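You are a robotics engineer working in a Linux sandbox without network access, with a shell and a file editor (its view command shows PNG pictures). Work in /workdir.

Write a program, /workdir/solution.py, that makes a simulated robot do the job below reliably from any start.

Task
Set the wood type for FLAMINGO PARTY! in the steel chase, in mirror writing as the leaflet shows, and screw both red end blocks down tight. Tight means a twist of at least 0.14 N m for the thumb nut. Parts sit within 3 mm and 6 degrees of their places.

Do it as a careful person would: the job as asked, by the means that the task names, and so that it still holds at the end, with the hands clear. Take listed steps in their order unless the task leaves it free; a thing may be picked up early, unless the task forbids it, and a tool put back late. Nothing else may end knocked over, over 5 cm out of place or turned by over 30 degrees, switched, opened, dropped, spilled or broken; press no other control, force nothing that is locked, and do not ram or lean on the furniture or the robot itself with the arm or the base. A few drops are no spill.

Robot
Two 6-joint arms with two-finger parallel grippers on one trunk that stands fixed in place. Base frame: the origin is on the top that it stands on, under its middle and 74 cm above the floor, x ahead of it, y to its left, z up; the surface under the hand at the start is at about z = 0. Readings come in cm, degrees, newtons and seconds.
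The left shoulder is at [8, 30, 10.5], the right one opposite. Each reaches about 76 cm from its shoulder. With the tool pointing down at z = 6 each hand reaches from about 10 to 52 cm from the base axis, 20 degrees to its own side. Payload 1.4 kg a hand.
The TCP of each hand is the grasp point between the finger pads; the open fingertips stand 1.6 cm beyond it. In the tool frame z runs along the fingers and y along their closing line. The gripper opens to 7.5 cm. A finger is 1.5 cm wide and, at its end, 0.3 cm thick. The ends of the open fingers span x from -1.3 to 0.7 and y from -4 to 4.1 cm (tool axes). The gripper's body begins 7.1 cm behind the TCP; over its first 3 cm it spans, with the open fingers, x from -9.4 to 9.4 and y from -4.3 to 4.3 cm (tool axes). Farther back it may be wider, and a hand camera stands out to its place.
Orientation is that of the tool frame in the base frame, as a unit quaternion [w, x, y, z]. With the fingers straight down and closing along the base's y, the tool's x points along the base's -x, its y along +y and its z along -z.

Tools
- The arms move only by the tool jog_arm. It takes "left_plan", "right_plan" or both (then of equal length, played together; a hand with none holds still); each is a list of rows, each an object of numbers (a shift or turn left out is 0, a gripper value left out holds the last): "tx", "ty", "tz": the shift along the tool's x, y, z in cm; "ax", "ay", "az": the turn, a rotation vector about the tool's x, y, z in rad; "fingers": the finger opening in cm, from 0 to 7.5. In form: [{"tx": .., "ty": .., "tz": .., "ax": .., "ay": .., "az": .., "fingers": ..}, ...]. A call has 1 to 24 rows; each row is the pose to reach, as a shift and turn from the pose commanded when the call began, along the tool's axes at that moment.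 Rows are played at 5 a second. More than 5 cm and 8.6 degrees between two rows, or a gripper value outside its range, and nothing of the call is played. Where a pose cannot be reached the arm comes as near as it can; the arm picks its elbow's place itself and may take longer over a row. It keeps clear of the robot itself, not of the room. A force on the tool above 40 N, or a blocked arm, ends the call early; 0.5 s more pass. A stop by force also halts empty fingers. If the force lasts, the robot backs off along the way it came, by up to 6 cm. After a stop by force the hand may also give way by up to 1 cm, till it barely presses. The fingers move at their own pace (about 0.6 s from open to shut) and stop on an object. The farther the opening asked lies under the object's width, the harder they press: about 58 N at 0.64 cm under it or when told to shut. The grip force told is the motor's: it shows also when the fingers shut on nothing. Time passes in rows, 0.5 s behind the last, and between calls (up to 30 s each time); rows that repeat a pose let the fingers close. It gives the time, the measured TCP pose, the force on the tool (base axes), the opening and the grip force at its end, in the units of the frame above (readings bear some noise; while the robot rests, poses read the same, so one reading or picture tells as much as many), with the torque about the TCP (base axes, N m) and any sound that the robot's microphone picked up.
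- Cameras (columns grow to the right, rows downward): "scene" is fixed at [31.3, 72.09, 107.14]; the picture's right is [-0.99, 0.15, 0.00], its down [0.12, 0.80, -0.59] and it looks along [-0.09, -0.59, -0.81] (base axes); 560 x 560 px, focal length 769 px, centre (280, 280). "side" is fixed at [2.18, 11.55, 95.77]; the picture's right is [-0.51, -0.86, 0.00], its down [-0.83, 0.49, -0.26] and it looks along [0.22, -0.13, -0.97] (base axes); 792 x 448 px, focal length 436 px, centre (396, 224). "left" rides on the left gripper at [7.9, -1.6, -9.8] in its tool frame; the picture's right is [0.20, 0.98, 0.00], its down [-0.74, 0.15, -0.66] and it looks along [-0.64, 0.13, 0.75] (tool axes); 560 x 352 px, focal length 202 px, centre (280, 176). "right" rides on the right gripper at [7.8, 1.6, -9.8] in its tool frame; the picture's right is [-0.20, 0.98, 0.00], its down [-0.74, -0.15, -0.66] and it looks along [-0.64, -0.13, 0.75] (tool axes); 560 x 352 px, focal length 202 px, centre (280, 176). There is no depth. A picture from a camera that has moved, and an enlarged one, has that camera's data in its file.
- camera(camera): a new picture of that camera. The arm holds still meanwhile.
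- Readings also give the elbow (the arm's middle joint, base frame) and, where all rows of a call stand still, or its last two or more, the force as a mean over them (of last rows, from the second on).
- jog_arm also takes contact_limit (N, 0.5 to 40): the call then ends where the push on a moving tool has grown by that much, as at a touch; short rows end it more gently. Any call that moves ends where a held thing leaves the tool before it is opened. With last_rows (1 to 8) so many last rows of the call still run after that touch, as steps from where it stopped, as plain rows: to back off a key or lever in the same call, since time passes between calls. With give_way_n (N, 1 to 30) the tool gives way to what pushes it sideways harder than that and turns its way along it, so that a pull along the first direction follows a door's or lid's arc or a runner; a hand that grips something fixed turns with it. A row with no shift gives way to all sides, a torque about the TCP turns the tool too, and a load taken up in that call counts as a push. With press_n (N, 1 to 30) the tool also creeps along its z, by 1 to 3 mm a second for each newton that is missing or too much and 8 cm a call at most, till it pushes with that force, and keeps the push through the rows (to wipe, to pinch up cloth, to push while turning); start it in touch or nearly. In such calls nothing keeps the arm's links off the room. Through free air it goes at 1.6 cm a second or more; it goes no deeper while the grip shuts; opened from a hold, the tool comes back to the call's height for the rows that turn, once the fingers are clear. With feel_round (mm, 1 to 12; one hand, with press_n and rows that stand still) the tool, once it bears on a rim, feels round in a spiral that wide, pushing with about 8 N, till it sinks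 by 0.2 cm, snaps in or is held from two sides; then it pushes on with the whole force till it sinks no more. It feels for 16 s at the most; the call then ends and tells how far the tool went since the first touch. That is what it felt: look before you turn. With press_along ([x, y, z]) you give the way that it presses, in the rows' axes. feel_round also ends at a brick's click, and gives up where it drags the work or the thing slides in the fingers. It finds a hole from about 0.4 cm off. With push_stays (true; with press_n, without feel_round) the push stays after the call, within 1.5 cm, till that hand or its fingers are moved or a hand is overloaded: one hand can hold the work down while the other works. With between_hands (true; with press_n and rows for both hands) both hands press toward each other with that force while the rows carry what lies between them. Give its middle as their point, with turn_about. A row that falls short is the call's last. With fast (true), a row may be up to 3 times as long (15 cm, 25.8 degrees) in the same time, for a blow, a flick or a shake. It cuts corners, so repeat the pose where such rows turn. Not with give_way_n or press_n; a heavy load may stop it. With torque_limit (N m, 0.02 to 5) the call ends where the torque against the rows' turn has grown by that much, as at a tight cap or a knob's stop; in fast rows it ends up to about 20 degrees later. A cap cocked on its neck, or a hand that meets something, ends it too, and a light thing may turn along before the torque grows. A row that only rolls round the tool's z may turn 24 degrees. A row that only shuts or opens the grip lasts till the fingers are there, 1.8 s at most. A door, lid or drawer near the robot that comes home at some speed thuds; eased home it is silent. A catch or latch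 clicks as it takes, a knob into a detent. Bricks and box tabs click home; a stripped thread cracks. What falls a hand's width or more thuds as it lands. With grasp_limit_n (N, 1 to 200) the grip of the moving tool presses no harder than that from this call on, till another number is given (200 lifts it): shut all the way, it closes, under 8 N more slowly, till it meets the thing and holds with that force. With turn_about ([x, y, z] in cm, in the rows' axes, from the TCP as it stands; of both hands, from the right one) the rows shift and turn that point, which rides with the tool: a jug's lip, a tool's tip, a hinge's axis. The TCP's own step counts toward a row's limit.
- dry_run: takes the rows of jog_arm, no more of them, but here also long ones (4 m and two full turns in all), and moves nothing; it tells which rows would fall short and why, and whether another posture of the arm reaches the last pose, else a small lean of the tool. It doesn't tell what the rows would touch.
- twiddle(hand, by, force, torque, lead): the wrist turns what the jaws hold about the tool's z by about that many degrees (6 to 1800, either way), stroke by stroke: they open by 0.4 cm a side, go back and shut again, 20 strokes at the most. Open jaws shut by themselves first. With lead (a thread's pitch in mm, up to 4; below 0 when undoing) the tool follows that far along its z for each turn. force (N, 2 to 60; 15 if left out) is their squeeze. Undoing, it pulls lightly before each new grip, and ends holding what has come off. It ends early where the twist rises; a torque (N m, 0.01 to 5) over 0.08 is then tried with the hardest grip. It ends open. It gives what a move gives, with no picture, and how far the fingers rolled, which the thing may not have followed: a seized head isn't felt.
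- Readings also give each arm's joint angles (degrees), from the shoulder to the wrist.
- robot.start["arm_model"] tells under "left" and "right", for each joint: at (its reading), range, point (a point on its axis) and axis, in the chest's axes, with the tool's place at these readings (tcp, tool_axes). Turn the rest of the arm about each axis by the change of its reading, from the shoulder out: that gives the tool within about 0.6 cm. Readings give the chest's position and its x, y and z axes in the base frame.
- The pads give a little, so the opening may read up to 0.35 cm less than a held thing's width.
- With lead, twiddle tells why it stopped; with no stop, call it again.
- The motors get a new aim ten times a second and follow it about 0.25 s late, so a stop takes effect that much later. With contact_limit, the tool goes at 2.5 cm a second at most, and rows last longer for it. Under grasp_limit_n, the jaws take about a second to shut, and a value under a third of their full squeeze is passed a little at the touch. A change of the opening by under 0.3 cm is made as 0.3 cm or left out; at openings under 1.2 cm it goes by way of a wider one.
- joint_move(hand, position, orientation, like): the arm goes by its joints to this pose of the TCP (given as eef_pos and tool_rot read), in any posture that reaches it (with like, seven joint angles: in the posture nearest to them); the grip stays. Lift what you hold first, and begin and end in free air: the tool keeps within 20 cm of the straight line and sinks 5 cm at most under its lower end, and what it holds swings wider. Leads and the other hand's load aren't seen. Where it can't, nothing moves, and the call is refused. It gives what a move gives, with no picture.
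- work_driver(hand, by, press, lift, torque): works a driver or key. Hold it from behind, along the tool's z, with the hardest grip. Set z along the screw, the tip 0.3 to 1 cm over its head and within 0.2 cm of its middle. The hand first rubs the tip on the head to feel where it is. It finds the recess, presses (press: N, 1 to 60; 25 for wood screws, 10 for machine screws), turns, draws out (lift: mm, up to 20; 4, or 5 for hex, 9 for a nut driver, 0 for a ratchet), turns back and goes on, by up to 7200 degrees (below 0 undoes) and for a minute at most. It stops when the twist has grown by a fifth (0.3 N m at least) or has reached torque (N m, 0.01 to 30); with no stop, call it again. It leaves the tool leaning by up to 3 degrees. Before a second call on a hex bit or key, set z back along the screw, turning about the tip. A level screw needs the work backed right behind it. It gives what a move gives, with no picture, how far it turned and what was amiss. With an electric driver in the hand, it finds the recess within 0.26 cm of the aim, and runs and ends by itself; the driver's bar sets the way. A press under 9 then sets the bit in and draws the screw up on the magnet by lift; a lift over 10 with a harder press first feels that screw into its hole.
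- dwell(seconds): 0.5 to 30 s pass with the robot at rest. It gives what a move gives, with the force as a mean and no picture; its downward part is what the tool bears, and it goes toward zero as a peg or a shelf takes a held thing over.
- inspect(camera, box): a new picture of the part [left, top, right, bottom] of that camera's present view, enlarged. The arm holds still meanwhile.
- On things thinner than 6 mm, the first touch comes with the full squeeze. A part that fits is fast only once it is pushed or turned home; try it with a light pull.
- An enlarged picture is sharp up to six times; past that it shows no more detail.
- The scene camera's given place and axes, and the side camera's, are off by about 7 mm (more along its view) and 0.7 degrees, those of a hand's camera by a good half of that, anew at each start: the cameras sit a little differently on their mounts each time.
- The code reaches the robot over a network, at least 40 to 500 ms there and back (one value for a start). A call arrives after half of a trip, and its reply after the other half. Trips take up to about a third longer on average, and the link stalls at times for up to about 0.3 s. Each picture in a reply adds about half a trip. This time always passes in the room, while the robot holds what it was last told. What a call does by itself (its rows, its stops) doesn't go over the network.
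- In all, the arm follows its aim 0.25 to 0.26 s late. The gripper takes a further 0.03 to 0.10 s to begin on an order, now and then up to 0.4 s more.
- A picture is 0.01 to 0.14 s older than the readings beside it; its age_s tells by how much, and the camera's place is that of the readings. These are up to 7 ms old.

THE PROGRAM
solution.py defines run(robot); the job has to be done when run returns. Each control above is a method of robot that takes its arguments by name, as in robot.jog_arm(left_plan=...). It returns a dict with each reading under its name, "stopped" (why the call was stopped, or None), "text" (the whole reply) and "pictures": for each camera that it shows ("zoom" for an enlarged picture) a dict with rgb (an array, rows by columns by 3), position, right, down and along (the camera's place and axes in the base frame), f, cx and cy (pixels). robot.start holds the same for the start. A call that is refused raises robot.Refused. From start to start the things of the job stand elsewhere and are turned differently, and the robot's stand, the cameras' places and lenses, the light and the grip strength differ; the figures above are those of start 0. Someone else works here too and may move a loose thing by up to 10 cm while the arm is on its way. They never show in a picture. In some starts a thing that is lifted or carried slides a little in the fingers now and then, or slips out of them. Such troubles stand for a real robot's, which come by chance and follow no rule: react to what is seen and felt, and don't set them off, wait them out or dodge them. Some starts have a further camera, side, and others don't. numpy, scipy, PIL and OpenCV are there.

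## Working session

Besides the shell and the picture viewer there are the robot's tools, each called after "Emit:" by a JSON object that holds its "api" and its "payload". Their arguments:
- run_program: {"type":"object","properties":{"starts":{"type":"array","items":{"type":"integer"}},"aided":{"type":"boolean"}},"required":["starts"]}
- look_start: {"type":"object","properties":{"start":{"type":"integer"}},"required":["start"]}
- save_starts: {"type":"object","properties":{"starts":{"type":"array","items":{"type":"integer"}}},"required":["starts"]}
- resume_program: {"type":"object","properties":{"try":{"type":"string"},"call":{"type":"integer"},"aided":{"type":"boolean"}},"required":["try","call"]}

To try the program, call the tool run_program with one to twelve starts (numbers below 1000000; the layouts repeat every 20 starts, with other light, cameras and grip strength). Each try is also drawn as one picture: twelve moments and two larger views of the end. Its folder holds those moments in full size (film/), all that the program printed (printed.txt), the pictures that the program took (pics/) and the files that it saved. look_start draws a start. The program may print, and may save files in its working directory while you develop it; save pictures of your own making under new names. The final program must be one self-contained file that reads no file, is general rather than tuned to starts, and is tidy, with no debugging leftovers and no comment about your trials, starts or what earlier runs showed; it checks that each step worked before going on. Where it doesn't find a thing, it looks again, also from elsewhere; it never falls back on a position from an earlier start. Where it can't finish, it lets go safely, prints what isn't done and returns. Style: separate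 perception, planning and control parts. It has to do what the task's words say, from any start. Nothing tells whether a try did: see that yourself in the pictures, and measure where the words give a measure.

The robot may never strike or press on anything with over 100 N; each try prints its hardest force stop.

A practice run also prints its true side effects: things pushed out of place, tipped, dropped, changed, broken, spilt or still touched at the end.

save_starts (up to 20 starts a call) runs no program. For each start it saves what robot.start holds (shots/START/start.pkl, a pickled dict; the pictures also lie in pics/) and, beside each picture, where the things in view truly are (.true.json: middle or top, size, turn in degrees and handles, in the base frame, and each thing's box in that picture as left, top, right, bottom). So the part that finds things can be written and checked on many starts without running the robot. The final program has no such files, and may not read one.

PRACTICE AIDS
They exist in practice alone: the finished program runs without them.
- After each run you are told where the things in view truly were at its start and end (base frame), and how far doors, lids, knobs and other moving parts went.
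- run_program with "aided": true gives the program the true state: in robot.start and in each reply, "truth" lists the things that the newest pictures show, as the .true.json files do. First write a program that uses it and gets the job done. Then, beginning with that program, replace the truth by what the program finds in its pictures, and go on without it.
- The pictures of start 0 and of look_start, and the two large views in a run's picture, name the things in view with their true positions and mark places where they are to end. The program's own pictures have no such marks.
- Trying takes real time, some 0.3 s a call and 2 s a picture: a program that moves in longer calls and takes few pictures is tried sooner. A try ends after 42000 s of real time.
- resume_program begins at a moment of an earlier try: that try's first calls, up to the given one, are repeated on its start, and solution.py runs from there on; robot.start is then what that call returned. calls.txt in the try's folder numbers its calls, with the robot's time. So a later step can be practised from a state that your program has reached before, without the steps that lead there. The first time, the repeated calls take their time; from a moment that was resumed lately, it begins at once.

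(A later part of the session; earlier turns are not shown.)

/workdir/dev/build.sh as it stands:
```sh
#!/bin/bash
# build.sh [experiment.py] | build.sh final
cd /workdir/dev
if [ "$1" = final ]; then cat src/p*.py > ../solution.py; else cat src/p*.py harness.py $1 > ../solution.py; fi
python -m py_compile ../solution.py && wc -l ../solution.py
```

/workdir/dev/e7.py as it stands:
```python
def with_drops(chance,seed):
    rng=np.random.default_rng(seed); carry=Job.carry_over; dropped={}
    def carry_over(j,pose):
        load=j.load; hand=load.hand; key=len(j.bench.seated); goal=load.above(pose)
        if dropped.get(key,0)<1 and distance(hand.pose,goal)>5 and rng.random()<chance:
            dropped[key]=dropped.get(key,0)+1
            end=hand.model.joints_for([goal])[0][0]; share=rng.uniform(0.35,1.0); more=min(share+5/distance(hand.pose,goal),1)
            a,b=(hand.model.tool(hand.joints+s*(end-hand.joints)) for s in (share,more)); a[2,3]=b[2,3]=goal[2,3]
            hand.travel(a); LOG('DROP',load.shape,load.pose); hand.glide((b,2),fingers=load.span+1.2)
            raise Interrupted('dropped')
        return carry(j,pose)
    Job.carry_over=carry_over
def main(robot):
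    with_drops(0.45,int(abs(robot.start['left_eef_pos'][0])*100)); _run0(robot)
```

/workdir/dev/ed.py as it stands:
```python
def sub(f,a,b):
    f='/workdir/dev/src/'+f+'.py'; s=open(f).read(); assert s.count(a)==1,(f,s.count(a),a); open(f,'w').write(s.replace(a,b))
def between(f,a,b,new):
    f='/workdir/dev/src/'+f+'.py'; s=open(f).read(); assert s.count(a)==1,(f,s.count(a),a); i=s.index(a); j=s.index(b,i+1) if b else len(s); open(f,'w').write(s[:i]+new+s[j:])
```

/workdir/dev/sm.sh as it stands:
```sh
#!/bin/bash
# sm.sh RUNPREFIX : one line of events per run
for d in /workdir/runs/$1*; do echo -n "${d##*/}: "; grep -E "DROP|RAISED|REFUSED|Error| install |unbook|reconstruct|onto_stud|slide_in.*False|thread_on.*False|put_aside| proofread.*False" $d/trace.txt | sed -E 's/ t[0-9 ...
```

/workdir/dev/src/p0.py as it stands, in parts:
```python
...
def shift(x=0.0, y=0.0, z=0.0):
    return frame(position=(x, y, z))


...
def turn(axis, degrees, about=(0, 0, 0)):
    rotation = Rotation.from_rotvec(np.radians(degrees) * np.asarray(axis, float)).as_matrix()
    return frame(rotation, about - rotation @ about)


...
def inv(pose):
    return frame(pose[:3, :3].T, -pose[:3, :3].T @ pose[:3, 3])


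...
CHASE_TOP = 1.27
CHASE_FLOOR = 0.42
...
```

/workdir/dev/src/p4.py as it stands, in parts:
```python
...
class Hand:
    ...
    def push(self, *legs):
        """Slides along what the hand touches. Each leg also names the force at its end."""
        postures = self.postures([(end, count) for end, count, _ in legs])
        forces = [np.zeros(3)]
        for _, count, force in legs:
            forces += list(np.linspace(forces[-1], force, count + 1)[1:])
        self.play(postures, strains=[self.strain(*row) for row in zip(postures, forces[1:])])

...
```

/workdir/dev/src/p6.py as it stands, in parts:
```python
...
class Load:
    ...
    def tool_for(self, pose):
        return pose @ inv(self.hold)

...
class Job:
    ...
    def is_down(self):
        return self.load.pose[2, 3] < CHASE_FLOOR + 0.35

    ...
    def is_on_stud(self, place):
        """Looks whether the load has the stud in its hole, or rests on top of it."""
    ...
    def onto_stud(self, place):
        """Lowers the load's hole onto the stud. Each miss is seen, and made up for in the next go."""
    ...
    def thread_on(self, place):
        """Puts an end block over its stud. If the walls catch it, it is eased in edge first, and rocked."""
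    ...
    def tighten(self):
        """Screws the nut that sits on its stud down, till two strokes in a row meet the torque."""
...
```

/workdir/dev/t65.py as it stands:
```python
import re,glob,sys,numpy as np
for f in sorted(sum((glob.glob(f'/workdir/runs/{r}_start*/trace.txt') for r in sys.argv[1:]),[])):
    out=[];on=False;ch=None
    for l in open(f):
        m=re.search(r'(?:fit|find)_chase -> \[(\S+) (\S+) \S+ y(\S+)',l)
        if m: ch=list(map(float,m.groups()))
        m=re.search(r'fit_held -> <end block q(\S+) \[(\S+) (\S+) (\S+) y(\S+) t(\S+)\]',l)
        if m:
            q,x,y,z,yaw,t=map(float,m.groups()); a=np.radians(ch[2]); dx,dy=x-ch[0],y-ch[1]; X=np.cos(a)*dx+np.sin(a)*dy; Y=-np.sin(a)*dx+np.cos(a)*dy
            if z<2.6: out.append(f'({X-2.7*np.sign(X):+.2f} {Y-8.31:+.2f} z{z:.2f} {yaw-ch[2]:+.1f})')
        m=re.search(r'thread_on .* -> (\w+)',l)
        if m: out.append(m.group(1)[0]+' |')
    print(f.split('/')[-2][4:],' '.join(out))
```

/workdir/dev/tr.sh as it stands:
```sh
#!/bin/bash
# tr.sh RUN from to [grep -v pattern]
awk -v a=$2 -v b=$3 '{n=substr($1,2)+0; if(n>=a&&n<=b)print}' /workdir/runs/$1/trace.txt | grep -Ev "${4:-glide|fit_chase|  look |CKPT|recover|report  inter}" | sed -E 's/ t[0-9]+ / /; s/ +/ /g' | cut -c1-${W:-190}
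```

Emit:
{"api": "run_program", "payload": {"starts": [25,27,31,26]}}

```text
start 25: the program ran to its end; ended at 215 s after 153 calls; force stops 0; side effects: none; picture: runs/033_start25/film.png
truly, at the start (base frame, cm): type chase middle [31.2, -4.3, 1.7], turned -90.0 degrees; letter block middle [26.7, -26.6, 1.8], turned -90.0 degrees; letter block middle [33.7, -21.0, 1.8], turned -90.0 degrees; letter block middle [40.7, 17.6, 1.8], turned -90.0 degrees; letter block middle [33.7, -26.6, 1.8], turned -90.0 degrees; letter block middle [40.7, 12.0, 1.8], turned -90.0 degrees; letter block middle [33.7, -32.2, 1.8], turned -90.0 degrees; letter block middle [40.7, -26.6, 1.8], turned -90.0 degrees; letter block middle [33.7, 17.6, 1.8], turned -90.0 degrees; flamingo block middle [33.7, 23.2, 1.8], turned -90.0 degrees; letter block middle [26.7, 12.0, 1.8], turned -90.0 degrees; letter block middle [17.9, -32.9, 1.2], turned -7.0 degrees; letter block middle [33.7, 12.0, 1.8], turned -90.0 degrees; letter block middle [26.7, -21.0, 1.8], turned -90.0 degrees; letter block middle [26.7, 23.2, 1.8], turned -90.0 degrees; exclamation block middle [40.7, -21.0, 1.8], turned -90.0 degrees
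truly, at the end (base frame, cm): type chase middle [31.2, -4.3, 1.7], turned -90.0 degrees; letter block middle [26.7, -26.6, 1.8], turned -90.0 degrees; letter block middle [33.7, -21.0, 1.8], turned -90.0 degrees; letter block middle [40.7, 17.6, 1.8], turned -90.0 degrees; letter block middle [33.7, -26.6, 1.8], turned -90.0 degrees; letter block middle [40.7, 12.0, 1.8], turned -90.0 degrees; letter block middle [33.7, -32.2, 1.8], turned -90.0 degrees; letter block middle [40.7, -26.6, 1.8], turned -90.0 degrees; letter block middle [33.7, 17.6, 1.8], turned -90.0 degrees; flamingo block middle [33.7, 23.2, 1.8], turned -90.0 degrees; letter block middle [26.7, 12.0, 1.8], turned -90.0 degrees; letter block middle [17.9, -32.9, 1.2], turned -7.0 degrees; letter block middle [33.7, 12.0, 1.8], turned -90.0 degrees; letter block middle [26.7, -21.0, 1.8], turned -90.0 degrees; letter block middle [26.7, 23.2, 1.8], turned -90.0 degrees; exclamation block middle [40.7, -21.0, 1.8], turned -90.0 degrees
calls 153 t 214.3 cpu 16

start 27: the program ran to its end; ended at 230 s after 154 calls; force stops 0; side effects: none; picture: runs/033_start27/film.png
truly, at the start (base frame, cm): type chase middle [31.9, -9.1, 1.7], turned -90.0 degrees; letter block middle [26.2, -30.0, 1.8], turned 20.0 degrees; letter block middle [34.3, -25.8, 1.8], turned -90.0 degrees; letter block middle [41.4, 12.8, 1.8], turned -90.0 degrees; letter block middle [34.3, -31.4, 1.8], turned -90.0 degrees; letter block middle [41.4, 7.2, 1.8], turned -90.0 degrees; letter block middle [34.3, -37.0, 1.8], turned -90.0 degrees; letter block middle [41.3, -31.4, 1.8], turned -90.0 degrees; letter block middle [34.4, 12.8, 1.8], turned -90.0 degrees; flamingo block middle [34.4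, 18.4, 1.8], turned -90.0 degrees; letter block middle [27.4, 7.3, 1.8], turned -90.0 degrees; letter block middle [18.1, -42.6, 1.2], turned 28.0 degrees; letter block middle [34.4, 7.2, 1.8], turned -90.0 degrees; letter block middle [27.3, -25.7, 1.8], turned -90.0 degrees; letter block middle [27.4, 18.5, 1.8], turned -90.0 degrees; exclamation block middle [41.3, -25.8, 1.8], turned -90.0 degrees
truly, at the end (base frame, cm): type chase middle [31.9, -9.1, 1.7], turned -90.0 degrees; letter block middle [26.2, -30.0, 1.8], turned 20.0 degrees; letter block middle [34.3, -25.8, 1.8], turned -90.0 degrees; letter block middle [41.4, 12.8, 1.8], turned -90.0 degrees; letter block middle [34.3, -31.4, 1.8], turned -90.0 degrees; letter block middle [41.4, 7.2, 1.8], turned -90.0 degrees; letter block middle [34.3, -37.0, 1.8], turned -90.0 degrees; letter block middle [41.3, -31.4, 1.8], turned -90.0 degrees; letter block middle [34.4, 12.8, 1.8], turned -90.0 degrees; flamingo block middle [34.4, 18.4, 1.8], turned -90.0 degrees; letter block middle [27.4, 7.3, 1.8], turned -90.0 degrees; letter block middle [18.1, -42.6, 1.2], turned 28.0 degrees; letter block middle [34.4, 7.2, 1.8], turned -90.0 degrees; letter block middle [27.3, -25.7, 1.8], turned -90.0 degrees; letter block middle [27.4, 18.5, 1.8], turned -90.0 degrees; exclamation block middle [41.3, -25.8, 1.8], turned -90.0 degrees
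calls 154 t 229.4 cpu 17

start 31: the program ran to its end; ended at 198 s after 198 calls; force stops 0; side effects: none; picture: runs/033_start31/film.png
truly, at the start (base frame, cm): type chase middle [25.7, 6.1, 1.7], turned -93.0 degrees; letter block middle [20.2, -15.9, 1.8], turned -93.0 degrees; letter block middle [27.4, -10.6, 1.8], turned -93.0 degrees; letter block middle [36.3, 27.6, 1.8], turned -93.0 degrees; letter block middle [27.2, -16.2, 1.8], turned -93.0 degrees; letter block middle [43.1, 14.9, 1.8], turned 117.0 degrees; letter block middle [26.9, -21.8, 1.8], turned -93.0 degrees; letter block middle [34.2, -16.6, 1.8], turned -93.0 degrees; letter block middle [29.3, 27.9, 1.8], turned -93.0 degrees; flamingo block middle [29.5, 33.5, 1.8], turned -93.0 degrees; letter block middle [22.0, 22.6, 1.8], turned -93.0 degrees; letter block middle [21.7, -28.0, 1.5], turned -8.0 degrees; letter block middle [29.0, 22.3, 1.8], turned -93.0 degrees; letter block middle [20.5, -10.3, 1.8], turned -93.0 degrees; letter block middle [22.5, 33.8, 1.8], turned -93.0 degrees; exclamation block middle [34.4, -11.0, 1.8], turned -93.0 degrees
truly, at the end (base frame, cm): type chase middle [25.8, 6.1, 1.7], turned -93.0 degrees; letter block middle [20.2, -15.9, 1.8], turned -93.0 degrees; letter block middle [27.5, -10.7, 1.8], turned -93.0 degrees; letter block middle [36.3, 27.6, 1.8], turned -93.0 degrees; letter block middle [27.2, -16.2, 1.8], turned -93.0 degrees; letter block middle [43.1, 14.9, 1.8], turned 117.0 degrees; letter block middle [26.9, -21.8, 1.8], turned -93.0 degrees; letter block middle [34.2, -16.6, 1.8], turned -93.0 degrees; letter block middle [29.3, 27.9, 1.8], turned -93.0 degrees; flamingo block middle [29.5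, 33.5, 1.8], turned -93.0 degrees; letter block middle [22.0, 22.6, 1.8], turned -93.0 degrees; letter block middle [21.7, -28.1, 1.5], turned -7.0 degrees; letter block middle [29.0, 22.3, 1.8], turned -93.0 degrees; letter block middle [20.5, -10.3, 1.8], turned -93.0 degrees; letter block middle [22.5, 33.8, 1.8], turned -93.0 degrees; exclamation block middle [34.4, -11.0, 1.8], turned -93.0 degrees
calls 198 t 197.6 cpu 20

start 26: the program ran to its end; ended at 197 s after 160 calls; force stops 0; side effects: none; picture: runs/033_start26/film.png
truly, at the start (base frame, cm): type chase middle [31.2, -4.3, 1.7], turned -90.0 degrees; letter block middle [26.7, -26.6, 1.8], turned -90.0 degrees; letter block middle [33.3, -19.9, 1.8], turned -99.0 degrees; letter block middle [40.7, 17.6, 1.8], turned -90.0 degrees; letter block middle [33.7, -26.6, 1.8], turned -90.0 degrees; letter block middle [48.0, 6.3, 1.8], turned 163.0 degrees; letter block middle [33.7, -32.2, 1.8], turned -90.0 degrees; letter block middle [40.7, -26.6, 1.8], turned -90.0 degrees; letter block middle [33.7, 17.6, 1.8], turned -90.0 degrees; flamingo block middle [33.7, 23.2, 1.8], turned -90.0 degrees; letter block middle [26.7, 12.0, 1.8], turned -90.0 degrees; letter block middle [25.9, -38.8, 1.5], turned 174.0 degrees; letter block middle [33.7, 12.0, 1.8], turned -90.0 degrees; letter block middle [26.7, -21.0, 1.8], turned -90.0 degrees; letter block middle [26.7, 23.2, 1.8], turned -90.0 degrees; exclamation block middle [40.7, -21.0, 1.8], turned -90.0 degrees
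truly, at the end (base frame, cm): type chase middle [31.2, -4.3, 1.7], turned -90.0 degrees; letter block middle [26.7, -26.6, 1.8], turned -90.0 degrees; letter block middle [33.3, -19.9, 1.8], turned -99.0 degrees; letter block middle [40.7, 17.6, 1.8], turned -90.0 degrees; letter block middle [33.7, -26.6, 1.8], turned -90.0 degrees; letter block middle [48.0, 6.3, 1.8], turned 163.0 degrees; letter block middle [33.7, -32.2, 1.8], turned -90.0 degrees; letter block middle [40.7, -26.6, 1.8], turned -90.0 degrees; letter block middle [33.7, 17.6, 1.8], turned -90.0 degrees; flamingo block middle [33.7, 23.2, 1.8], turned -90.0 degrees; letter block middle [26.7, 12.0, 1.8], turned -90.0 degrees; letter block middle [25.9, -38.8, 1.5], turned 174.0 degrees; letter block middle [33.7, 12.0, 1.8], turned -90.0 degrees; letter block middle [26.7, -21.0, 1.8], turned -90.0 degrees; letter block middle [26.7, 23.2, 1.8], turned -90.0 degrees; exclamation block middle [40.7, -21.0, 1.8], turned -90.0 degrees
calls 160 t 196.8 cpu 28
```

```bash
cd /workdir/dev; python t65.py 033; W=130 ./sm.sh 033
```

```text
start25 (-0.00 +0.18 z1.42 +0.1) T | (-0.04 +0.13 z1.38 +0.4) T | (-0.08 +0.07 z1.40 +0.4) T | (-0.07 +0.04 z2.10 -0.3) (+0.00 +0.02 z1.39 +0.1) T | (-0.03 -0.01 z1.33 +0.0) T | (-0.04 -0.02 z1.32 -0.3) T |
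start26 (-0.04 +0.01 z1.43 +0.1) T | (-0.03 +0.04 z2.10 +0.1) (-0.01 -0.01 z1.42 +0.1) T | (+0.04 +0.16 z1.34 +0.2) T | (-0.03 -0.01 z1.51 -0.3) T | (-0.06 +0.02 z1.48 -0.3) T | (-0.06 +0.01 z1.45 +0.0) T |
start27 (-0.07 +0.10 z1.58 +0.1) T | (-0.08 +0.08 z1.39 +0.1) T | (+0.01 +0.10 z1.49 +0.0) T | (-0.14 -0.02 z2.11 -0.4) (-0.07 -0.05 z1.43 +0.0) T | (-0.06 -0.10 z1.45 -0.3) T | (-0.05 -0.06 z1.52 -0.4) T |
start31 (-0.26 +0.03 z2.19 +0.1) (+0.10 +0.12 z2.21 +0.3) (+0.15 -0.02 z2.23 +0.1) (-0.08 +0.00 z1.31 -0.3) T | (+0.06 +0.01 z1.29 +0.1) T | (+0.05 +0.00 z1.31 -0.2) T | (-0.07 +0.14 z2.15 +0.3) (+0.04 -0.18 z2.23 -0.2) (+0.05 +0.14 z2.22 +0.2) (+0.03 +0.04 z1.30 +0.3) T | (-0.05 +0.18 z2.18 +0.8) (-0.04 -0.03 z1.29 -0.2) T | (-0.16 +0.05 z2.20 +0.1) (+0.05 -0.06 z1.29 +0.0) T |
033_start25:  [en,en] 
033_start26: #50 end block isnt where it was [en,en] 
033_start27:  [en,en] 
033_start31:  [en,en] 
```

```bash
cd /workdir/dev; python - <<'E'
from ed import *
between('p6','    def thread_on(self, place):','    def tighten(self):','''    def thread_on(self, place):
        """Puts an end block over its stud, and eases it into its row with its free edge first."""
        load, hand = self.load, self.load.hand
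        if not self.onto_stud(shift(y=0.05) @ place):
            return False
        for angle in (0, 1.5, -1.5):
            goal = self.bench.chase @ place @ turn(Z, angle)
            wall = 1 if (inv(goal) @ load.pose)[0, 3] > 0 else -1     # the one that it may rest on
            tilted = load.tool_for(shift(z=CHASE_TOP - CHASE_FLOOR - 0.15) @ goal @ turn(Y, -4 * wall))
            level, outwards = load.tool_for(goal), wall * goal[:3, 0]
            hand.push((tilted, 4, -Z + 1.5 * outwards),
                      (tilted, 4, -1.5 * Z - 2.5 * outwards),
                      (level, 4, -2.5 * Z - 1.5 * outwards),
                      (level, 3, -2.5 * Z))
            if self.is_down() or self.is_on_stud(place) and self.is_down():
                return True
        return False

''')
E
./build.sh e7.py
```

```text
2669 ../solution.py
```

Emit:
{"api": "run_program", "payload": {"starts": [20,22,25,29,31,38]}}

```text
start 20: the program ran to its end; ended at 1961 s after 1422 calls; force stops 0; side effects: none; picture: runs/034_start20/film.png
truly, at the start (base frame, cm): type chase middle [26.2, 0.7, 1.7], turned -90.0 degrees; letter block middle [21.7, -21.6, 1.8], turned -90.0 degrees; letter block middle [28.7, -16.0, 1.8], turned -90.0 degrees; letter block middle [35.7, 22.6, 1.8], turned -90.0 degrees; letter block middle [28.7, -21.6, 1.8], turned -90.0 degrees; letter block middle [38.1, 16.8, 1.8], turned 78.0 degrees; letter block middle [28.7, -27.2, 1.8], turned -90.0 degrees; letter block middle [36.6, -21.5, 1.8], turned 28.0 degrees; letter block middle [28.7, 22.6, 1.8], turned -90.0 degrees; flamingo block middle [28.7, 28.2, 1.8], turned -90.0 degrees; letter block middle [21.7, 17.0, 1.8], turned -90.0 degrees; letter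 block middle [22.6, -33.2, 1.6], turned 127.0 degrees; letter block middle [28.7, 17.0, 1.8], turned -90.0 degrees; letter block middle [21.7, -16.0, 1.8], turned -90.0 degrees; letter block middle [21.7, 28.2, 1.8], turned -90.0 degrees; exclamation block middle [35.7, -16.0, 1.8], turned -90.0 degrees
truly, at the end (base frame, cm): type chase middle [26.1, 0.7, 1.7], turned -90.0 degrees; letter block middle [28.8, -7.9, 2.2], turned -90.0 degrees; letter block middle [28.8, -6.3, 2.2], turned -90.0 degrees; letter block middle [28.8, -4.5, 2.2], turned -90.0 degrees; letter block middle [28.8, -2.5, 2.2], turned -90.0 degrees; letter block middle [28.8, -0.9, 2.2], turned 90.0 degrees; letter block middle [28.8, 0.6, 2.2], turned -90.0 degrees; letter block middle [28.8, 2.5, 2.2], turned -90.0 degrees; letter block middle [28.8, 4.5, 2.2], turned -90.0 degrees; flamingo block middle [23.4, -7.7, 2.2], turned -90.0 degrees; letter block middle [23.4, -5.8, 2.2], turned -90.0 degrees; letter block middle [23.4, -3.9, 2.2], turned -90.0 degrees; letter block middle [23.4, -2.0, 2.2], turned -90.0 degrees; letter block middle [23.4, -0.2, 2.2], turned -90.0 degrees; letter block middle [23.4, 1.7, 2.2], turned -90.0 degrees; exclamation block middle [23.4, 3.2, 2.2], turned -90.0 degrees
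calls 1422 t 1960.7 cpu 187

start 22: the program ran to its end; ended at 1952 s after 1371 calls; force stops 0; side effects: none; picture: runs/034_start22/film.png
truly, at the start (base frame, cm): type chase middle [26.2, 0.7, 1.7], turned -90.0 degrees; letter block middle [21.7, -21.6, 1.8], turned -90.0 degrees; letter block middle [28.7, -16.0, 1.8], turned -90.0 degrees; letter block middle [35.7, 22.6, 1.8], turned -90.0 degrees; letter block middle [28.7, -21.6, 1.8], turned -90.0 degrees; letter block middle [43.9, 9.0, 1.8], turned -99.0 degrees; letter block middle [28.7, -27.2, 1.8], turned -90.0 degrees; letter block middle [35.7, -21.6, 1.8], turned -90.0 degrees; letter block middle [28.7, 22.6, 1.8], turned -90.0 degrees; flamingo block middle [28.7, 28.2, 1.8], turned -90.0 degrees; letter block middle [21.7, 17.0, 1.8], turned -90.0 degrees; letter block middle [20.2, -28.1, 1.8], turned 158.0 degrees; letter block middle [28.7, 17.0, 1.8], turned -90.0 degrees; letter block middle [21.7, -16.0, 1.8], turned -90.0 degrees; letter block middle [21.7, 28.2, 1.8], turned -90.0 degrees; exclamation block middle [35.7, -16.0, 1.8], turned -90.0 degrees
truly, at the end (base frame, cm): type chase middle [26.1, 0.7, 1.7], turned -90.0 degrees; letter block middle [28.8, -7.9, 2.2], turned -90.0 degrees; letter block middle [28.8, -6.3, 2.2], turned -90.0 degrees; letter block middle [28.8, -4.5, 2.2], turned -90.0 degrees; letter block middle [28.8, -2.5, 2.2], turned -90.0 degrees; letter block middle [28.8, -0.9, 2.2], turned -90.0 degrees; letter block middle [28.8, 0.6, 2.2], turned -90.0 degrees; letter block middle [28.8, 2.5, 2.2], turned -90.0 degrees; letter block middle [28.8, 4.5, 2.2], turned -90.0 degrees; flamingo block middle [23.3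, -7.7, 2.2], turned -90.0 degrees; letter block middle [23.4, -5.8, 2.2], turned -90.0 degrees; letter block middle [23.4, -3.9, 2.2], turned -90.0 degrees; letter block middle [23.4, -2.0, 2.2], turned -90.0 degrees; letter block middle [23.4, -0.2, 2.2], turned -90.0 degrees; letter block middle [23.4, 1.7, 2.2], turned -90.0 degrees; exclamation block middle [23.4, 3.2, 2.2], turned -90.0 degrees
calls 1371 t 1951.8 cpu 171

start 25: the program ran to its end; ended at 2438 s after 1553 calls; force stops 0; side effects: none; picture: runs/034_start25/film.png
truly, at the start (base frame, cm): type chase middle [31.2, -4.3, 1.7], turned -90.0 degrees; letter block middle [26.7, -26.6, 1.8], turned -90.0 degrees; letter block middle [33.7, -21.0, 1.8], turned -90.0 degrees; letter block middle [40.7, 17.6, 1.8], turned -90.0 degrees; letter block middle [33.7, -26.6, 1.8], turned -90.0 degrees; letter block middle [40.7, 12.0, 1.8], turned -90.0 degrees; letter block middle [33.7, -32.2, 1.8], turned -90.0 degrees; letter block middle [40.7, -26.6, 1.8], turned -90.0 degrees; letter block middle [33.7, 17.6, 1.8], turned -90.0 degrees; flamingo block middle [33.7, 23.2, 1.8], turned -90.0 degrees; letter block middle [26.7, 12.0, 1.8], turned -90.0 degrees; letter block middle [17.9, -32.9, 1.2], turned -7.0 degrees; letter block middle [33.7, 12.0, 1.8], turned -90.0 degrees; letter block middle [26.7, -21.0, 1.8], turned -90.0 degrees; letter block middle [26.7, 23.2, 1.8], turned -90.0 degrees; exclamation block middle [40.7, -21.0, 1.8], turned -90.0 degrees
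truly, at the end (base frame, cm): type chase middle [31.1, -4.4, 1.7], turned -90.0 degrees; letter block middle [33.8, -13.0, 2.2], turned -90.0 degrees; letter block middle [33.8, -11.4, 2.2], turned -90.0 degrees; letter block middle [33.8, -9.6, 2.2], turned -90.0 degrees; letter block middle [33.8, -7.6, 2.2], turned -90.0 degrees; letter block middle [33.8, -6.0, 2.2], turned -90.0 degrees; letter block middle [33.8, -4.5, 2.2], turned -90.0 degrees; letter block middle [33.8, -2.6, 2.2], turned -90.0 degrees; letter block middle [33.8, -0.6, 2.2], turned -90.0 degrees; flamingo block middle [28.4, -12.7, 2.2], turned -90.0 degrees; letter block middle [28.3, -10.9, 2.2], turned -90.0 degrees; letter block middle [28.3, -9.0, 2.2], turned -90.0 degrees; letter block middle [28.4, -7.1, 2.2], turned -90.0 degrees; letter block middle [28.3, -5.2, 2.2], turned -90.0 degrees; letter block middle [28.4, -3.4, 2.2], turned -90.0 degrees; exclamation block middle [28.4, -1.9, 2.2], turned -90.0 degrees
Stopped: no hand can take the end block.
Not in place or not tight: end block, thumb nut, thumb nut
calls 1553 t 2437.5 cpu 310

start 29: the program ran to its end; ended at 1291 s after 1210 calls; force stops 0; side effects: none; picture: runs/034_start29/film.png
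truly, at the start (base frame, cm): type chase middle [31.2, -4.3, 1.7], turned -90.0 degrees; letter block middle [26.7, -26.6, 1.8], turned -90.0 degrees; letter block middle [33.7, -21.0, 1.8], turned -90.0 degrees; letter block middle [40.7, 17.6, 1.8], turned -90.0 degrees; letter block middle [33.7, -26.6, 1.8], turned -90.0 degrees; letter block middle [40.7, 12.0, 1.8], turned -90.0 degrees; letter block middle [33.7, -32.2, 1.8], turned -90.0 degrees; letter block middle [40.7, -26.6, 1.8], turned -90.0 degrees; letter block middle [33.7, 17.6, 1.8], turned -90.0 degrees; flamingo block middle [33.7, 23.2, 1.8], turned -90.0 degrees; letter block middle [26.7, 12.0, 1.8], turned -90.0 degrees; letter block middle [16.7, -33.9, 1.2], turned -78.0 degrees; letter block middle [33.7, 12.0, 1.8], turned -90.0 degrees; letter block middle [26.7, -21.0, 1.8], turned -90.0 degrees; letter block middle [26.7, 23.2, 1.8], turned -90.0 degrees; exclamation block middle [40.7, -21.0, 1.8], turned -90.0 degrees
truly, at the end (base frame, cm): type chase middle [31.1, -4.4, 1.7], turned -90.0 degrees; letter block middle [33.8, -13.0, 2.2], turned -90.0 degrees; letter block middle [33.8, -11.4, 2.2], turned -90.0 degrees; letter block middle [33.8, -9.6, 2.2], turned -90.0 degrees; letter block middle [33.8, -7.6, 2.2], turned -90.0 degrees; letter block middle [33.8, -5.9, 2.2], turned -90.0 degrees; letter block middle [33.8, -4.4, 2.2], turned -90.0 degrees; letter block middle [33.8, -2.6, 2.2], turned -90.0 degrees; letter block middle [33.8, -0.6, 2.2], turned -90.0 degrees; flamingo block middle [28.4, -12.7, 2.2], turned -90.0 degrees; letter block middle [28.4, -10.8, 2.2], turned -90.0 degrees; letter block middle [28.4, -9.0, 2.2], turned -90.0 degrees; letter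 block middle [28.4, -7.1, 2.2], turned -90.0 degrees; letter block middle [28.4, -5.2, 2.2], turned -90.0 degrees; letter block middle [28.4, -3.4, 2.2], turned -90.0 degrees; exclamation block middle [28.4, -1.9, 2.2], turned -90.0 degrees
Stopped: no hand can take the end block.
Not in place or not tight: end block, thumb nut, thumb nut
calls 1210 t 1290.5 cpu 228

start 31: the program ran to its end; ended at 1355 s after 1046 calls; force stops 0; side effects: none; picture: runs/034_start31/film.png
truly, at the start (base frame, cm): type chase middle [25.7, 6.1, 1.7], turned -93.0 degrees; letter block middle [20.2, -15.9, 1.8], turned -93.0 degrees; letter block middle [27.4, -10.6, 1.8], turned -93.0 degrees; letter block middle [36.3, 27.6, 1.8], turned -93.0 degrees; letter block middle [27.2, -16.2, 1.8], turned -93.0 degrees; letter block middle [43.1, 14.9, 1.8], turned 117.0 degrees; letter block middle [26.9, -21.8, 1.8], turned -93.0 degrees; letter block middle [34.2, -16.6, 1.8], turned -93.0 degrees; letter block middle [29.3, 27.9, 1.8], turned -93.0 degrees; flamingo block middle [29.5, 33.5, 1.8], turned -93.0 degrees; letter block middle [22.0, 22.6, 1.8], turned -93.0 degrees; letter block middle [21.7, -28.0, 1.5], turned -8.0 degrees; letter block middle [29.0, 22.3, 1.8], turned -93.0 degrees; letter block middle [20.5, -10.3, 1.8], turned -93.0 degrees; letter block middle [22.5, 33.8, 1.8], turned -93.0 degrees; exclamation block middle [34.4, -11.0, 1.8], turned -93.0 degrees
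truly, at the end (base frame, cm): type chase middle [25.7, 6.1, 1.7], turned -93.0 degrees; letter block middle [28.0, -2.6, 2.2], turned -93.0 degrees; letter block middle [28.0, -1.0, 2.2], turned -93.0 degrees; letter block middle [22.7, 1.6, 2.2], turned -93.0 degrees; letter block middle [28.2, 2.8, 2.2], turned -93.0 degrees; letter block middle [28.3, 4.4, 2.2], turned -93.0 degrees; letter block middle [28.3, 5.9, 2.2], turned -93.0 degrees; letter block middle [28.4, 7.7, 2.2], turned -93.0 degrees; letter block middle [28.6, 9.7, 2.2], turned -93.0 degrees; flamingo block middle [22.5, -2.1, 2.2], turned -93.0 degrees; letter block middle [22.7, -0.2, 2.2], turned -93.0 degrees; letter block middle [28.1, 0.7, 2.2], turned -93.0 degrees; letter block middle [22.9, 3.6, 2.2], turned -93.0 degrees; letter block middle [23.0, 1.2, 4.2], turned 64.0 degrees; letter block middle [22.5, 33.8, 1.8], turned -93.0 degrees; exclamation block middle [34.4, -11.0, 1.8], turned -93.0 degrees
Stopped: the T can't be found.
Not in place or not tight: T, Y, !, balloon, end block, end block, thumb nut, thumb nut
calls 1046 t 1354.6 cpu 238

start 38: the program ran to its end; ended at 1693 s after 1232 calls; force stops 0; side effects: none; picture: runs/034_start38/film.png
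truly, at the start (base frame, cm): type chase middle [31.2, -14.3, 1.7], turned -90.0 degrees; letter block middle [26.7, -36.6, 1.8], turned -90.0 degrees; letter block middle [33.7, -31.0, 1.8], turned -90.0 degrees; letter block middle [40.7, 7.6, 1.8], turned -90.0 degrees; letter block middle [31.2, -36.6, 1.8], turned -132.0 degrees; letter block middle [43.4, 1.4, 1.8], turned -58.0 degrees; letter block middle [33.7, -42.2, 1.8], turned -90.0 degrees; letter block middle [40.7, -36.6, 1.8], turned -90.0 degrees; letter block middle [33.7, 7.6, 1.8], turned -90.0 degrees; flamingo block middle [33.7, 13.2, 1.8], turned -90.0 degrees; letter block middle [26.7, 2.0, 1.8], turned -90.0 degrees; letter block middle [11.9, -43.3, 1.2], turned 177.0 degrees; letter block middle [33.7, 2.0, 1.8], turned -90.0 degrees; letter block middle [26.7, -31.0, 1.8], turned -90.0 degrees; letter block middle [26.7, 13.2, 1.8], turned -90.0 degrees; exclamation block middle [40.7, -31.0, 1.8], turned -90.0 degrees
truly, at the end (base frame, cm): type chase middle [31.1, -14.3, 1.7], turned -90.0 degrees; letter block middle [33.7, -22.9, 2.2], turned -90.0 degrees; letter block middle [33.7, -21.4, 2.2], turned -90.0 degrees; letter block middle [33.7, -19.6, 2.2], turned -90.0 degrees; letter block middle [33.7, -17.5, 2.2], turned -90.0 degrees; letter block middle [33.8, -15.9, 2.2], turned -90.0 degrees; letter block middle [33.7, -14.4, 2.2], turned -90.0 degrees; letter block middle [33.7, -12.6, 2.2], turned -90.0 degrees; letter block middle [33.7, -10.6, 2.2], turned -90.0 degrees; flamingo block middle [28.4, -22.7, 2.2], turned -90.0 degrees; letter block middle [28.4, -20.8, 2.2], turned -90.0 degrees; letter block middle [28.4, -19.0, 2.2], turned -90.0 degrees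; letter block middle [28.3, -17.0, 2.2], turned -90.0 degrees; letter block middle [28.3, -15.2, 2.2], turned -90.0 degrees; letter block middle [28.4, -13.4, 2.2], turned -90.0 degrees; exclamation block middle [28.3, -11.8, 2.2], turned -90.0 degrees
calls 1232 t 1692.9 cpu 205
```

```bash
cd /workdir/dev; W=130 ./sm.sh 034
```

```text
034_start20: #54 DROP F -2.44,-8.68 #55 dropped #80 R:F? q0.86 t85 #88 F regrasp aside #111 R:F? q0.94 t89 #122 F regrasp aside [F] #169 DROP L -2.37,-7.59 #170 dropped #193 R:L? q0.83 t27 [L,A,M,I,N] #335 G regrasp aside [G] #377 DROP O -1.04,13.24 #378 dropped [O] #427 DROP flamingo 1.37,15.04 #428 dropped #458 R:flamingo? q0.97 t89 #469 flamingo regrasp aside [fl] #514 DROP P -6.44,4.65 #515 dropped #538 R:P? q0.83 t0 [P] #583 DROP A -3.45,-25.21 #584 dropped [A,R] #651 DROP T -7.52,-2.16 #652 dropped #675 R:T? q0.92 t0 [T] #723 DROP Y -4.49,17.33 #724 dropped #760 R:Y? q0.96 t89 #769 Y regrasp aside #785 Y needs another grasp #799 R:Y? q0.98 t89 #807 Y regrasp aside [Y] #847 ! isnt where it was [!] #883 DROP balloon -7.97,4.51 #884 dropped #907 R:balloon? q0.85 t27 [ba,en] #989 DROP end block 1.19,4.39 #990 dropped #1024 R:end block? q0.90 t89 #1032 end block regrasp aside #1055 R:end block? q0.89 t89 #1063 end block regrasp aside [en,th] #1272 DROP thumb nut 5.85,-0.53 #1273 dropped [th] 
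034_start22: #57 DROP F -6.05,-16.72 #58 dropped #73 F regrasp aside [F,L] #137 DROP A -0.33,-2.02 #138 dropped #162 R:A? q0.93 t89 #172 A regrasp aside [A,M,I,N] #293 DROP G -1.78,1.26 #294 dropped #317 R:G? q0.86 t89 #328 G regrasp aside [G,O] #400 DROP flamingo -4.54,-3.76 #401 dropped #424 R:flamingo? q0.82 t89 #434 flamingo regrasp aside [fl] #492 DROP P -6.47,3.21 #493 dropped #516 R:P? q0.81 t89 #528 P regrasp aside [P,A] #607 DROP R -3.25,8.44 #608 dropped #633 R:R? q0.90 t89 #642 R regrasp aside #675 left arm was stopped: stopped in row 6 left hand: held thing left tool; commanded pose is now measured one #723 R:R? q0.78 t29 [R] #773 DROP T -7.76,-0.75 #774 dropped #798 R:T? q0.81 t31 [T,Y,!] #895 DROP balloon -7.22,15.89 #896 dropped [ba,en] #1010 DROP end block -1.52,5.27 #1011 dropped #1035 R:end block? q0.94 t1 [en,th] #1202 DROP thumb nut -3.29,5.76 #1203 dropped #1227 R:thumb nut? q0.89 t7 [th] 
034_start25: #57 DROP F -2.48,-8.69 #58 dropped #78 R:F? q0.92 t89 #86 F regrasp aside #109 R:F? q0.95 t89 #119 F regrasp aside [F] #167 DROP L -2.32,-7.55 #168 dropped #187 R:L? q0.92 t89 #195 L regrasp aside #221 R:L? q0.95 t89 #231 L regrasp aside [L,A,M,I,N,G,O] #421 DROP flamingo 0.32,9.39 #422 dropped #453 R:flamingo? q0.95 t89 #462 flamingo regrasp aside #495 R:flamingo? q0.95 t89 #507 flamingo regrasp aside [fl] #555 DROP P -6.79,7.17 #556 dropped #621 R:P? q0.75 t33 [P] #666 A regrasp #670 DROP A -14.79,-24.06 #671 dropped #690 R:A? q0.96 t89 #702 A regrasp aside #726 A regrasp aside [A] #770 DROP R -3.44,8.18 #771 dropped #796 R:R? q0.91 t89 #805 R regrasp aside [R,T] #884 DROP Y -7.08,4.05 #885 dropped #910 R:Y? q0.89 t52 #919 Y regrasp aside [Y] #979 DROP ! 2.29,-6.94 #980 dropped #1014 R:!? q0.97 t89 #1029 ! regrasp aside [!] #1072 balloon needs another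 grasp #1085 balloon regrasp aside #1106 DROP balloon -7.81,4.27 #1107 dropped #1136 R:balloon? q0.87 t3 [ba,en] #1219 DROP end block 1.20,5.54 #1220 dropped #1254 R:end block? q0.88 t0 #1254 no hand can take end block #1258 no hand can take end block #1272 no hand can take end block #1286 no hand can take end block #1300 no hand can take end block #1314 no hand can take end block #1328 no hand can take end block #1342 no hand can take end block #1356 no hand can take end block #1370 no hand can take end block #1384 no hand can take end block #1398 no hand can take end block #1412 no hand can take end block #1426 no hand can take end block #1440 no hand can take end block #1454 no hand can take end block #1468 no hand can take end block #1482 no hand can take end block #1496 no hand can take end block #1510 no hand can take end block #1524 no hand can take end block #1538 no hand can take end block #1552 no hand can take end block 
034_start29: [F] #70 L isnt where it was #85 DROP L -6.08,-9.48 #86 dropped #106 R:L? q0.86 t0 [L,A,M] #193 DROP I 0.84,4.60 #194 dropped #209 ! was taken for I #227 R:I? q0.90 t89 #236 I regrasp aside #260 R:I? q0.93 t89 #268 I regrasp aside [I] #317 DROP N 0.60,-11.12 #318 dropped [N,G,O] #410 DROP flamingo -3.07,-0.90 #411 dropped #445 R:flamingo? q0.92 t0 [fl,P] #515 A regrasp aside #536 DROP A -8.71,-14.00 #537 dropped [A,R,T] #638 DROP Y -5.49,15.03 #639 dropped [Y,!] #716 DROP balloon -7.62,11.31 #717 dropped #758 R:balloon? q0.81 t89 #767 balloon regrasp aside [ba] #824 DROP end block 1.87,9.56 #825 dropped [en] #887 no hand can take end block #901 no hand can take end block #915 no hand can take end block #929 no hand can take end block #943 no hand can take end block #957 no hand can take end block #971 no hand can take end block #985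 no hand can take end block #999 no hand can take end block #1013 no hand can take end block #1027 no hand can take end block #1041 no hand can take end block #1055 no hand can take end block #1069 no hand can take end block #1083 no hand can take end block #1097 no hand can take end block #1111 no hand can take end block #1125 no hand can take end block #1139 no hand can take end block #1153 no hand can take end block #1167 no hand can take end block #1181 no hand can take end block #1195 no hand can take end block #1209 no hand can take end block 
034_start31: [F] #78 DROP L -1.96,-8.73 #79 dropped #104 R:L? q0.91 t0 [L] #144 DROP A 4.51,11.25 #145 dropped #164 A regrasp aside [A] #210 DROP M -0.75,-12.85 #211 dropped #242 R:M? q0.86 t89 #250 M regrasp aside [M] #296 DROP I 5.94,3.47 #297 dropped #323 R:I? q0.97 t87 #333 I regrasp aside [I,N] #409 DROP G -0.99,0.28 #410 dropped #440 R:G? q0.95 t0 #450 G regrasp aside #482 R:G? q0.91 t89 #492 G regrasp aside [G] #533 DROP O -1.80,6.49 #534 dropped #554 R:A? q0.83 t89 #567 R:O? q0.84 t71 #577 O regrasp aside #609 R:A? q0.82 t89 #613 O needs another grasp #626 R:A? q0.76 t89 #636 O regrasp aside #659 R:A? q0.86 t89 [O] #699 R:A? q0.79 t89 [fl] #733 R:A? q0.81 t89 #744 DROP P -5.78,2.96 #745 dropped #772 R:A? q0.88 t89 aside #814 R:P? q0.84 t0 [P] #857 DROP A -1.26,3.63 #858 dropped #896 R:A? q0.89 t0 [A,R] #962 DROP T -7.40,-6.86 #963 dropped #1045 GiveUpT cant be found 
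034_start38: #54 DROP F -2.67,-9.56 #55 dropped #75 R:F? q0.83 t1 [F] #112 DROP L -2.33,-7.01 #113 dropped #132 R:L? q0.73 t22 [L,A,M] #218 DROP I 0.22,1.71 #219 dropped #232 ! was taken for I #256 R:I? q0.96 t89 #262 I needs another grasp #276 R:I? q0.95 t89 #285 I regrasp aside #313 R:I? q0.95 t89 #321 I regrasp aside [I,N,G,O] #431 flamingo regrasp aside [fl,P,A] #523 DROP R -3.02,8.81 #524 dropped #547 R:R? q0.86 t89 #555 R regrasp aside [R,T,Y] #657 DROP ! -3.96,-0.80 #658 dropped #689 R:!? q0.88 t44 #693 ! isnt where it was #710 R:!? q0.89 t45 #714 ! isnt where it was #731 R:!? q0.90 t44 #739 ! regrasp aside [!] #800 DROP balloon -7.96,4.39 #801 dropped #822 R:balloon? q0.90 t1 [ba] #869 R:end block? q-0.03 t61 [en] #920 end block regrasp aside [en,th] #1096 thumb nut regrasp aside [th] 
```

```bash
cd /workdir/dev; W=170 ./tr.sh 034_start25 1250 1273 'fit_chase|glide'; W=170 ./tr.sh 034_start29 824 902 'fit_chase|glide|look |fit_seated|grip'; W=170 ./tr.sh 034_start31 962 985 'fit_chase|glide'; cat v.py
```

```text
#1253 look right V1 [2.87 2.27 8.58 y143.4 t14.4]
#1254 reconstruct -> <end block? q0.88 [1.42 5.53 0.00 y5.4 t0.0]>
#1254 choose_grasp RAISED Interrupted('no hand can take the end block')
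#1254 recover -> None
#1257 look right V1 [-1.43 1.63 11.32 y44.3 t14.4]
#1258 recognise -> <end block? q0.74 [1.42 5.54 -0.00 y5.3 t0.0]>
#1258 look_at [1.53 4.38 0.95] -> True
#1258 find end block [1.53 4.38 0.95] -> None
#1258 CKPT fetch end block
#1258 choose_grasp RAISED Interrupted('no hand can take the end block')
#1258 recover -> None
#1261 look right V1 [-1.41 1.61 11.32 y44.0 t14.4]
#1262 recognise -> <end block? q0.76 [1.42 5.53 -0.00 y5.3 t0.0]>
#1262 look_at [1.53 4.39 0.95] -> True
#1262 find end block [1.53 4.39 0.95] -> None
#1265 look right V1 [-7.64 -1.67 11.68 y47.9 t0.3]
#1266 fit_seated -> <flamingo q0.74 [-7.91 -8.04 0.50 y0.6 t4.4]>
#1267 fit_seated -> <P q0.82 [-7.91 -6.39 0.54 y-0.1 t2.0]>
#1268 fit_seated -> <A q0.83 [-7.97 -4.57 0.51 y-1.1 t3.6]>
#1269 fit_seated -> <R q0.77 [-7.85 -2.61 0.52 y0.1 t1.9]>
#1270 fit_seated -> <T q0.72 [-7.94 -0.70 0.55 y0.4 t2.8]>
#1271 fit_seated -> <Y q0.75 [-7.89 1.05 0.50 y0.4 t2.4]>
#1271 fit_seated -> <! q0.86 [-7.90 2.66 0.45 y1.1 t1.9]>
#1272 fit_seated -> <balloon q0.85 [-7.75 4.02 0.40 y-0.9 t1.8]>
#1272 proofread -> True
#1272 CKPT fetch end block
#1272 choose_grasp RAISED Interrupted('no hand can take the end block')
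#1272 recover -> None
#824 DROP end block [1.87 9.56 3.36 y-0.3 t0.9]
#825 bring_to_seat RAISED Interrupted('dropped')
#828 recover -> None
#832 recognise -> <end block q0.88 [1.72 9.62 -0.01 y2.6 t0.1]>
#832 look_at [-2.48 8.46 3.4 ] -> True
#832 find end block [-2.48 8.46 3.4 ] -> None
#849 proofread -> True
#849 CKPT fetch end block
#851 choose_grasp end block [2.70 8.31 0.42 y0.0 t0.0] -> (G(right c2.4 d1 o4.0 [6.03 0.22 2.64 y90.4 t10.3]) <end block q0.91 [6.00 2.95 -0.02 y0.4 t0.3]>)
#856 identify -> <end block q0.94 [5.98 2.98 0.01 y-0.1 t0.2]>
#860 fetch end block [2.70 8.31 0.42 y0.0 t0.0] -> None
#860 CKPT bring_to_seat [2.70 8.31 0.42 y0.0 t0.0]
#864 fit_held -> <end block q0.92 [-2.25 8.51 3.14 y0.2 t0.7]>
#871 fit_held -> <end block q0.84 [-2.32 8.48 1.38 y-0.5 t1.2]>
#871 onto_stud [2.70 8.36 0.42 y0.0 t0.0] -> True
#872 thread_on [2.70 8.31 0.42 y0.0 t0.0] -> True
#875 bring_to_seat [2.70 8.31 0.42 y0.0 t0.0] -> None
#877 look_at_seat end block 0.00 -> <end block q0.72 [-2.39 8.34 0.67 y-1.4 t0.9]>
#877 install end block [2.70 8.31 0.42 y0.0 t0.0]
#877 find end block None -> None
#887 proofread -> True
#887 CKPT fetch end block
#887 choose_grasp RAISED Interrupted('no hand can take the end block')
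#887 recover -> None
#891 recognise -> <end block? q0.88 [1.70 9.62 -0.01 y2.6 t0.1]>
#891 look_at [1.77 8.47 0.94] -> True
#891 find end block [1.77 8.47 0.94] -> None
#901 proofread -> True
#901 CKPT fetch end block
#901 choose_grasp RAISED Interrupted('no hand can take the end block')
#901 recover -> None
#962 DROP T [-7.40 -6.86 3.47 y0.4 t0.9]
#963 bring_to_seat RAISED Interrupted('dropped')
#964 grip left 0 w 0.00 [-7.61 -1.46 6.24 y-90.0 t19.8]
#965 grip left 0.90 w 1.01 [-7.62 -1.47 6.23 y-90.0 t20.1]
#965 recover -> None
#968 look left V1 [-7.56 -2.40 11.47 y-54.9 t0.2]
#969 recognise -> <T? q0.98 [-6.75 -6.67 1.99 y-5.5 t89.3]>
#969 look_at [-7.59 -2.1 3.55] -> True
#971 look scene V1
#972 recognise -> <T? q-0.01 [-10.10 10.99 1.26 y129.1 t55.8]>
#973 look side V1
#977 look left V1 [-5.95 0.05 11.65 y-50.0 t0.3]
#978 recognise -> <balloon? q0.75 [-7.04 -6.47 1.33 y-117.3 t4.6]>
#978 look_at [-6 0] -> True
#981 look left V1 [6.58 1.96 11.73 y-33.6 t14.8]
#981 look_at [10 0] -> True
#984 look left V1 [-19.94 -0.26 11.55 y-76.7 t0.4]
#984 look_at [-20 0] -> True
import sys
from lib import *
r=Run(sys.argv[1]); ims=[]
for n in sys.argv[2:]:
    n=int(n)
    while not r.calls[n][2].get('pictures'): n+=1
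    im=r.pic(n)['rgb'].copy(); im=cv2.resize(im,(560,352)); cv2.putText(im,str(n),(5,20),0,0.7,(255,0,255),2); ims.append(im)
while len(ims)%2: ims.append(ims[0]*0)
cv2.imwrite('/tmp/v.png',np.vstack([np.hstack(ims[i:i+2]) for i in range(0,len(ims),2)])[...,::-1])
```

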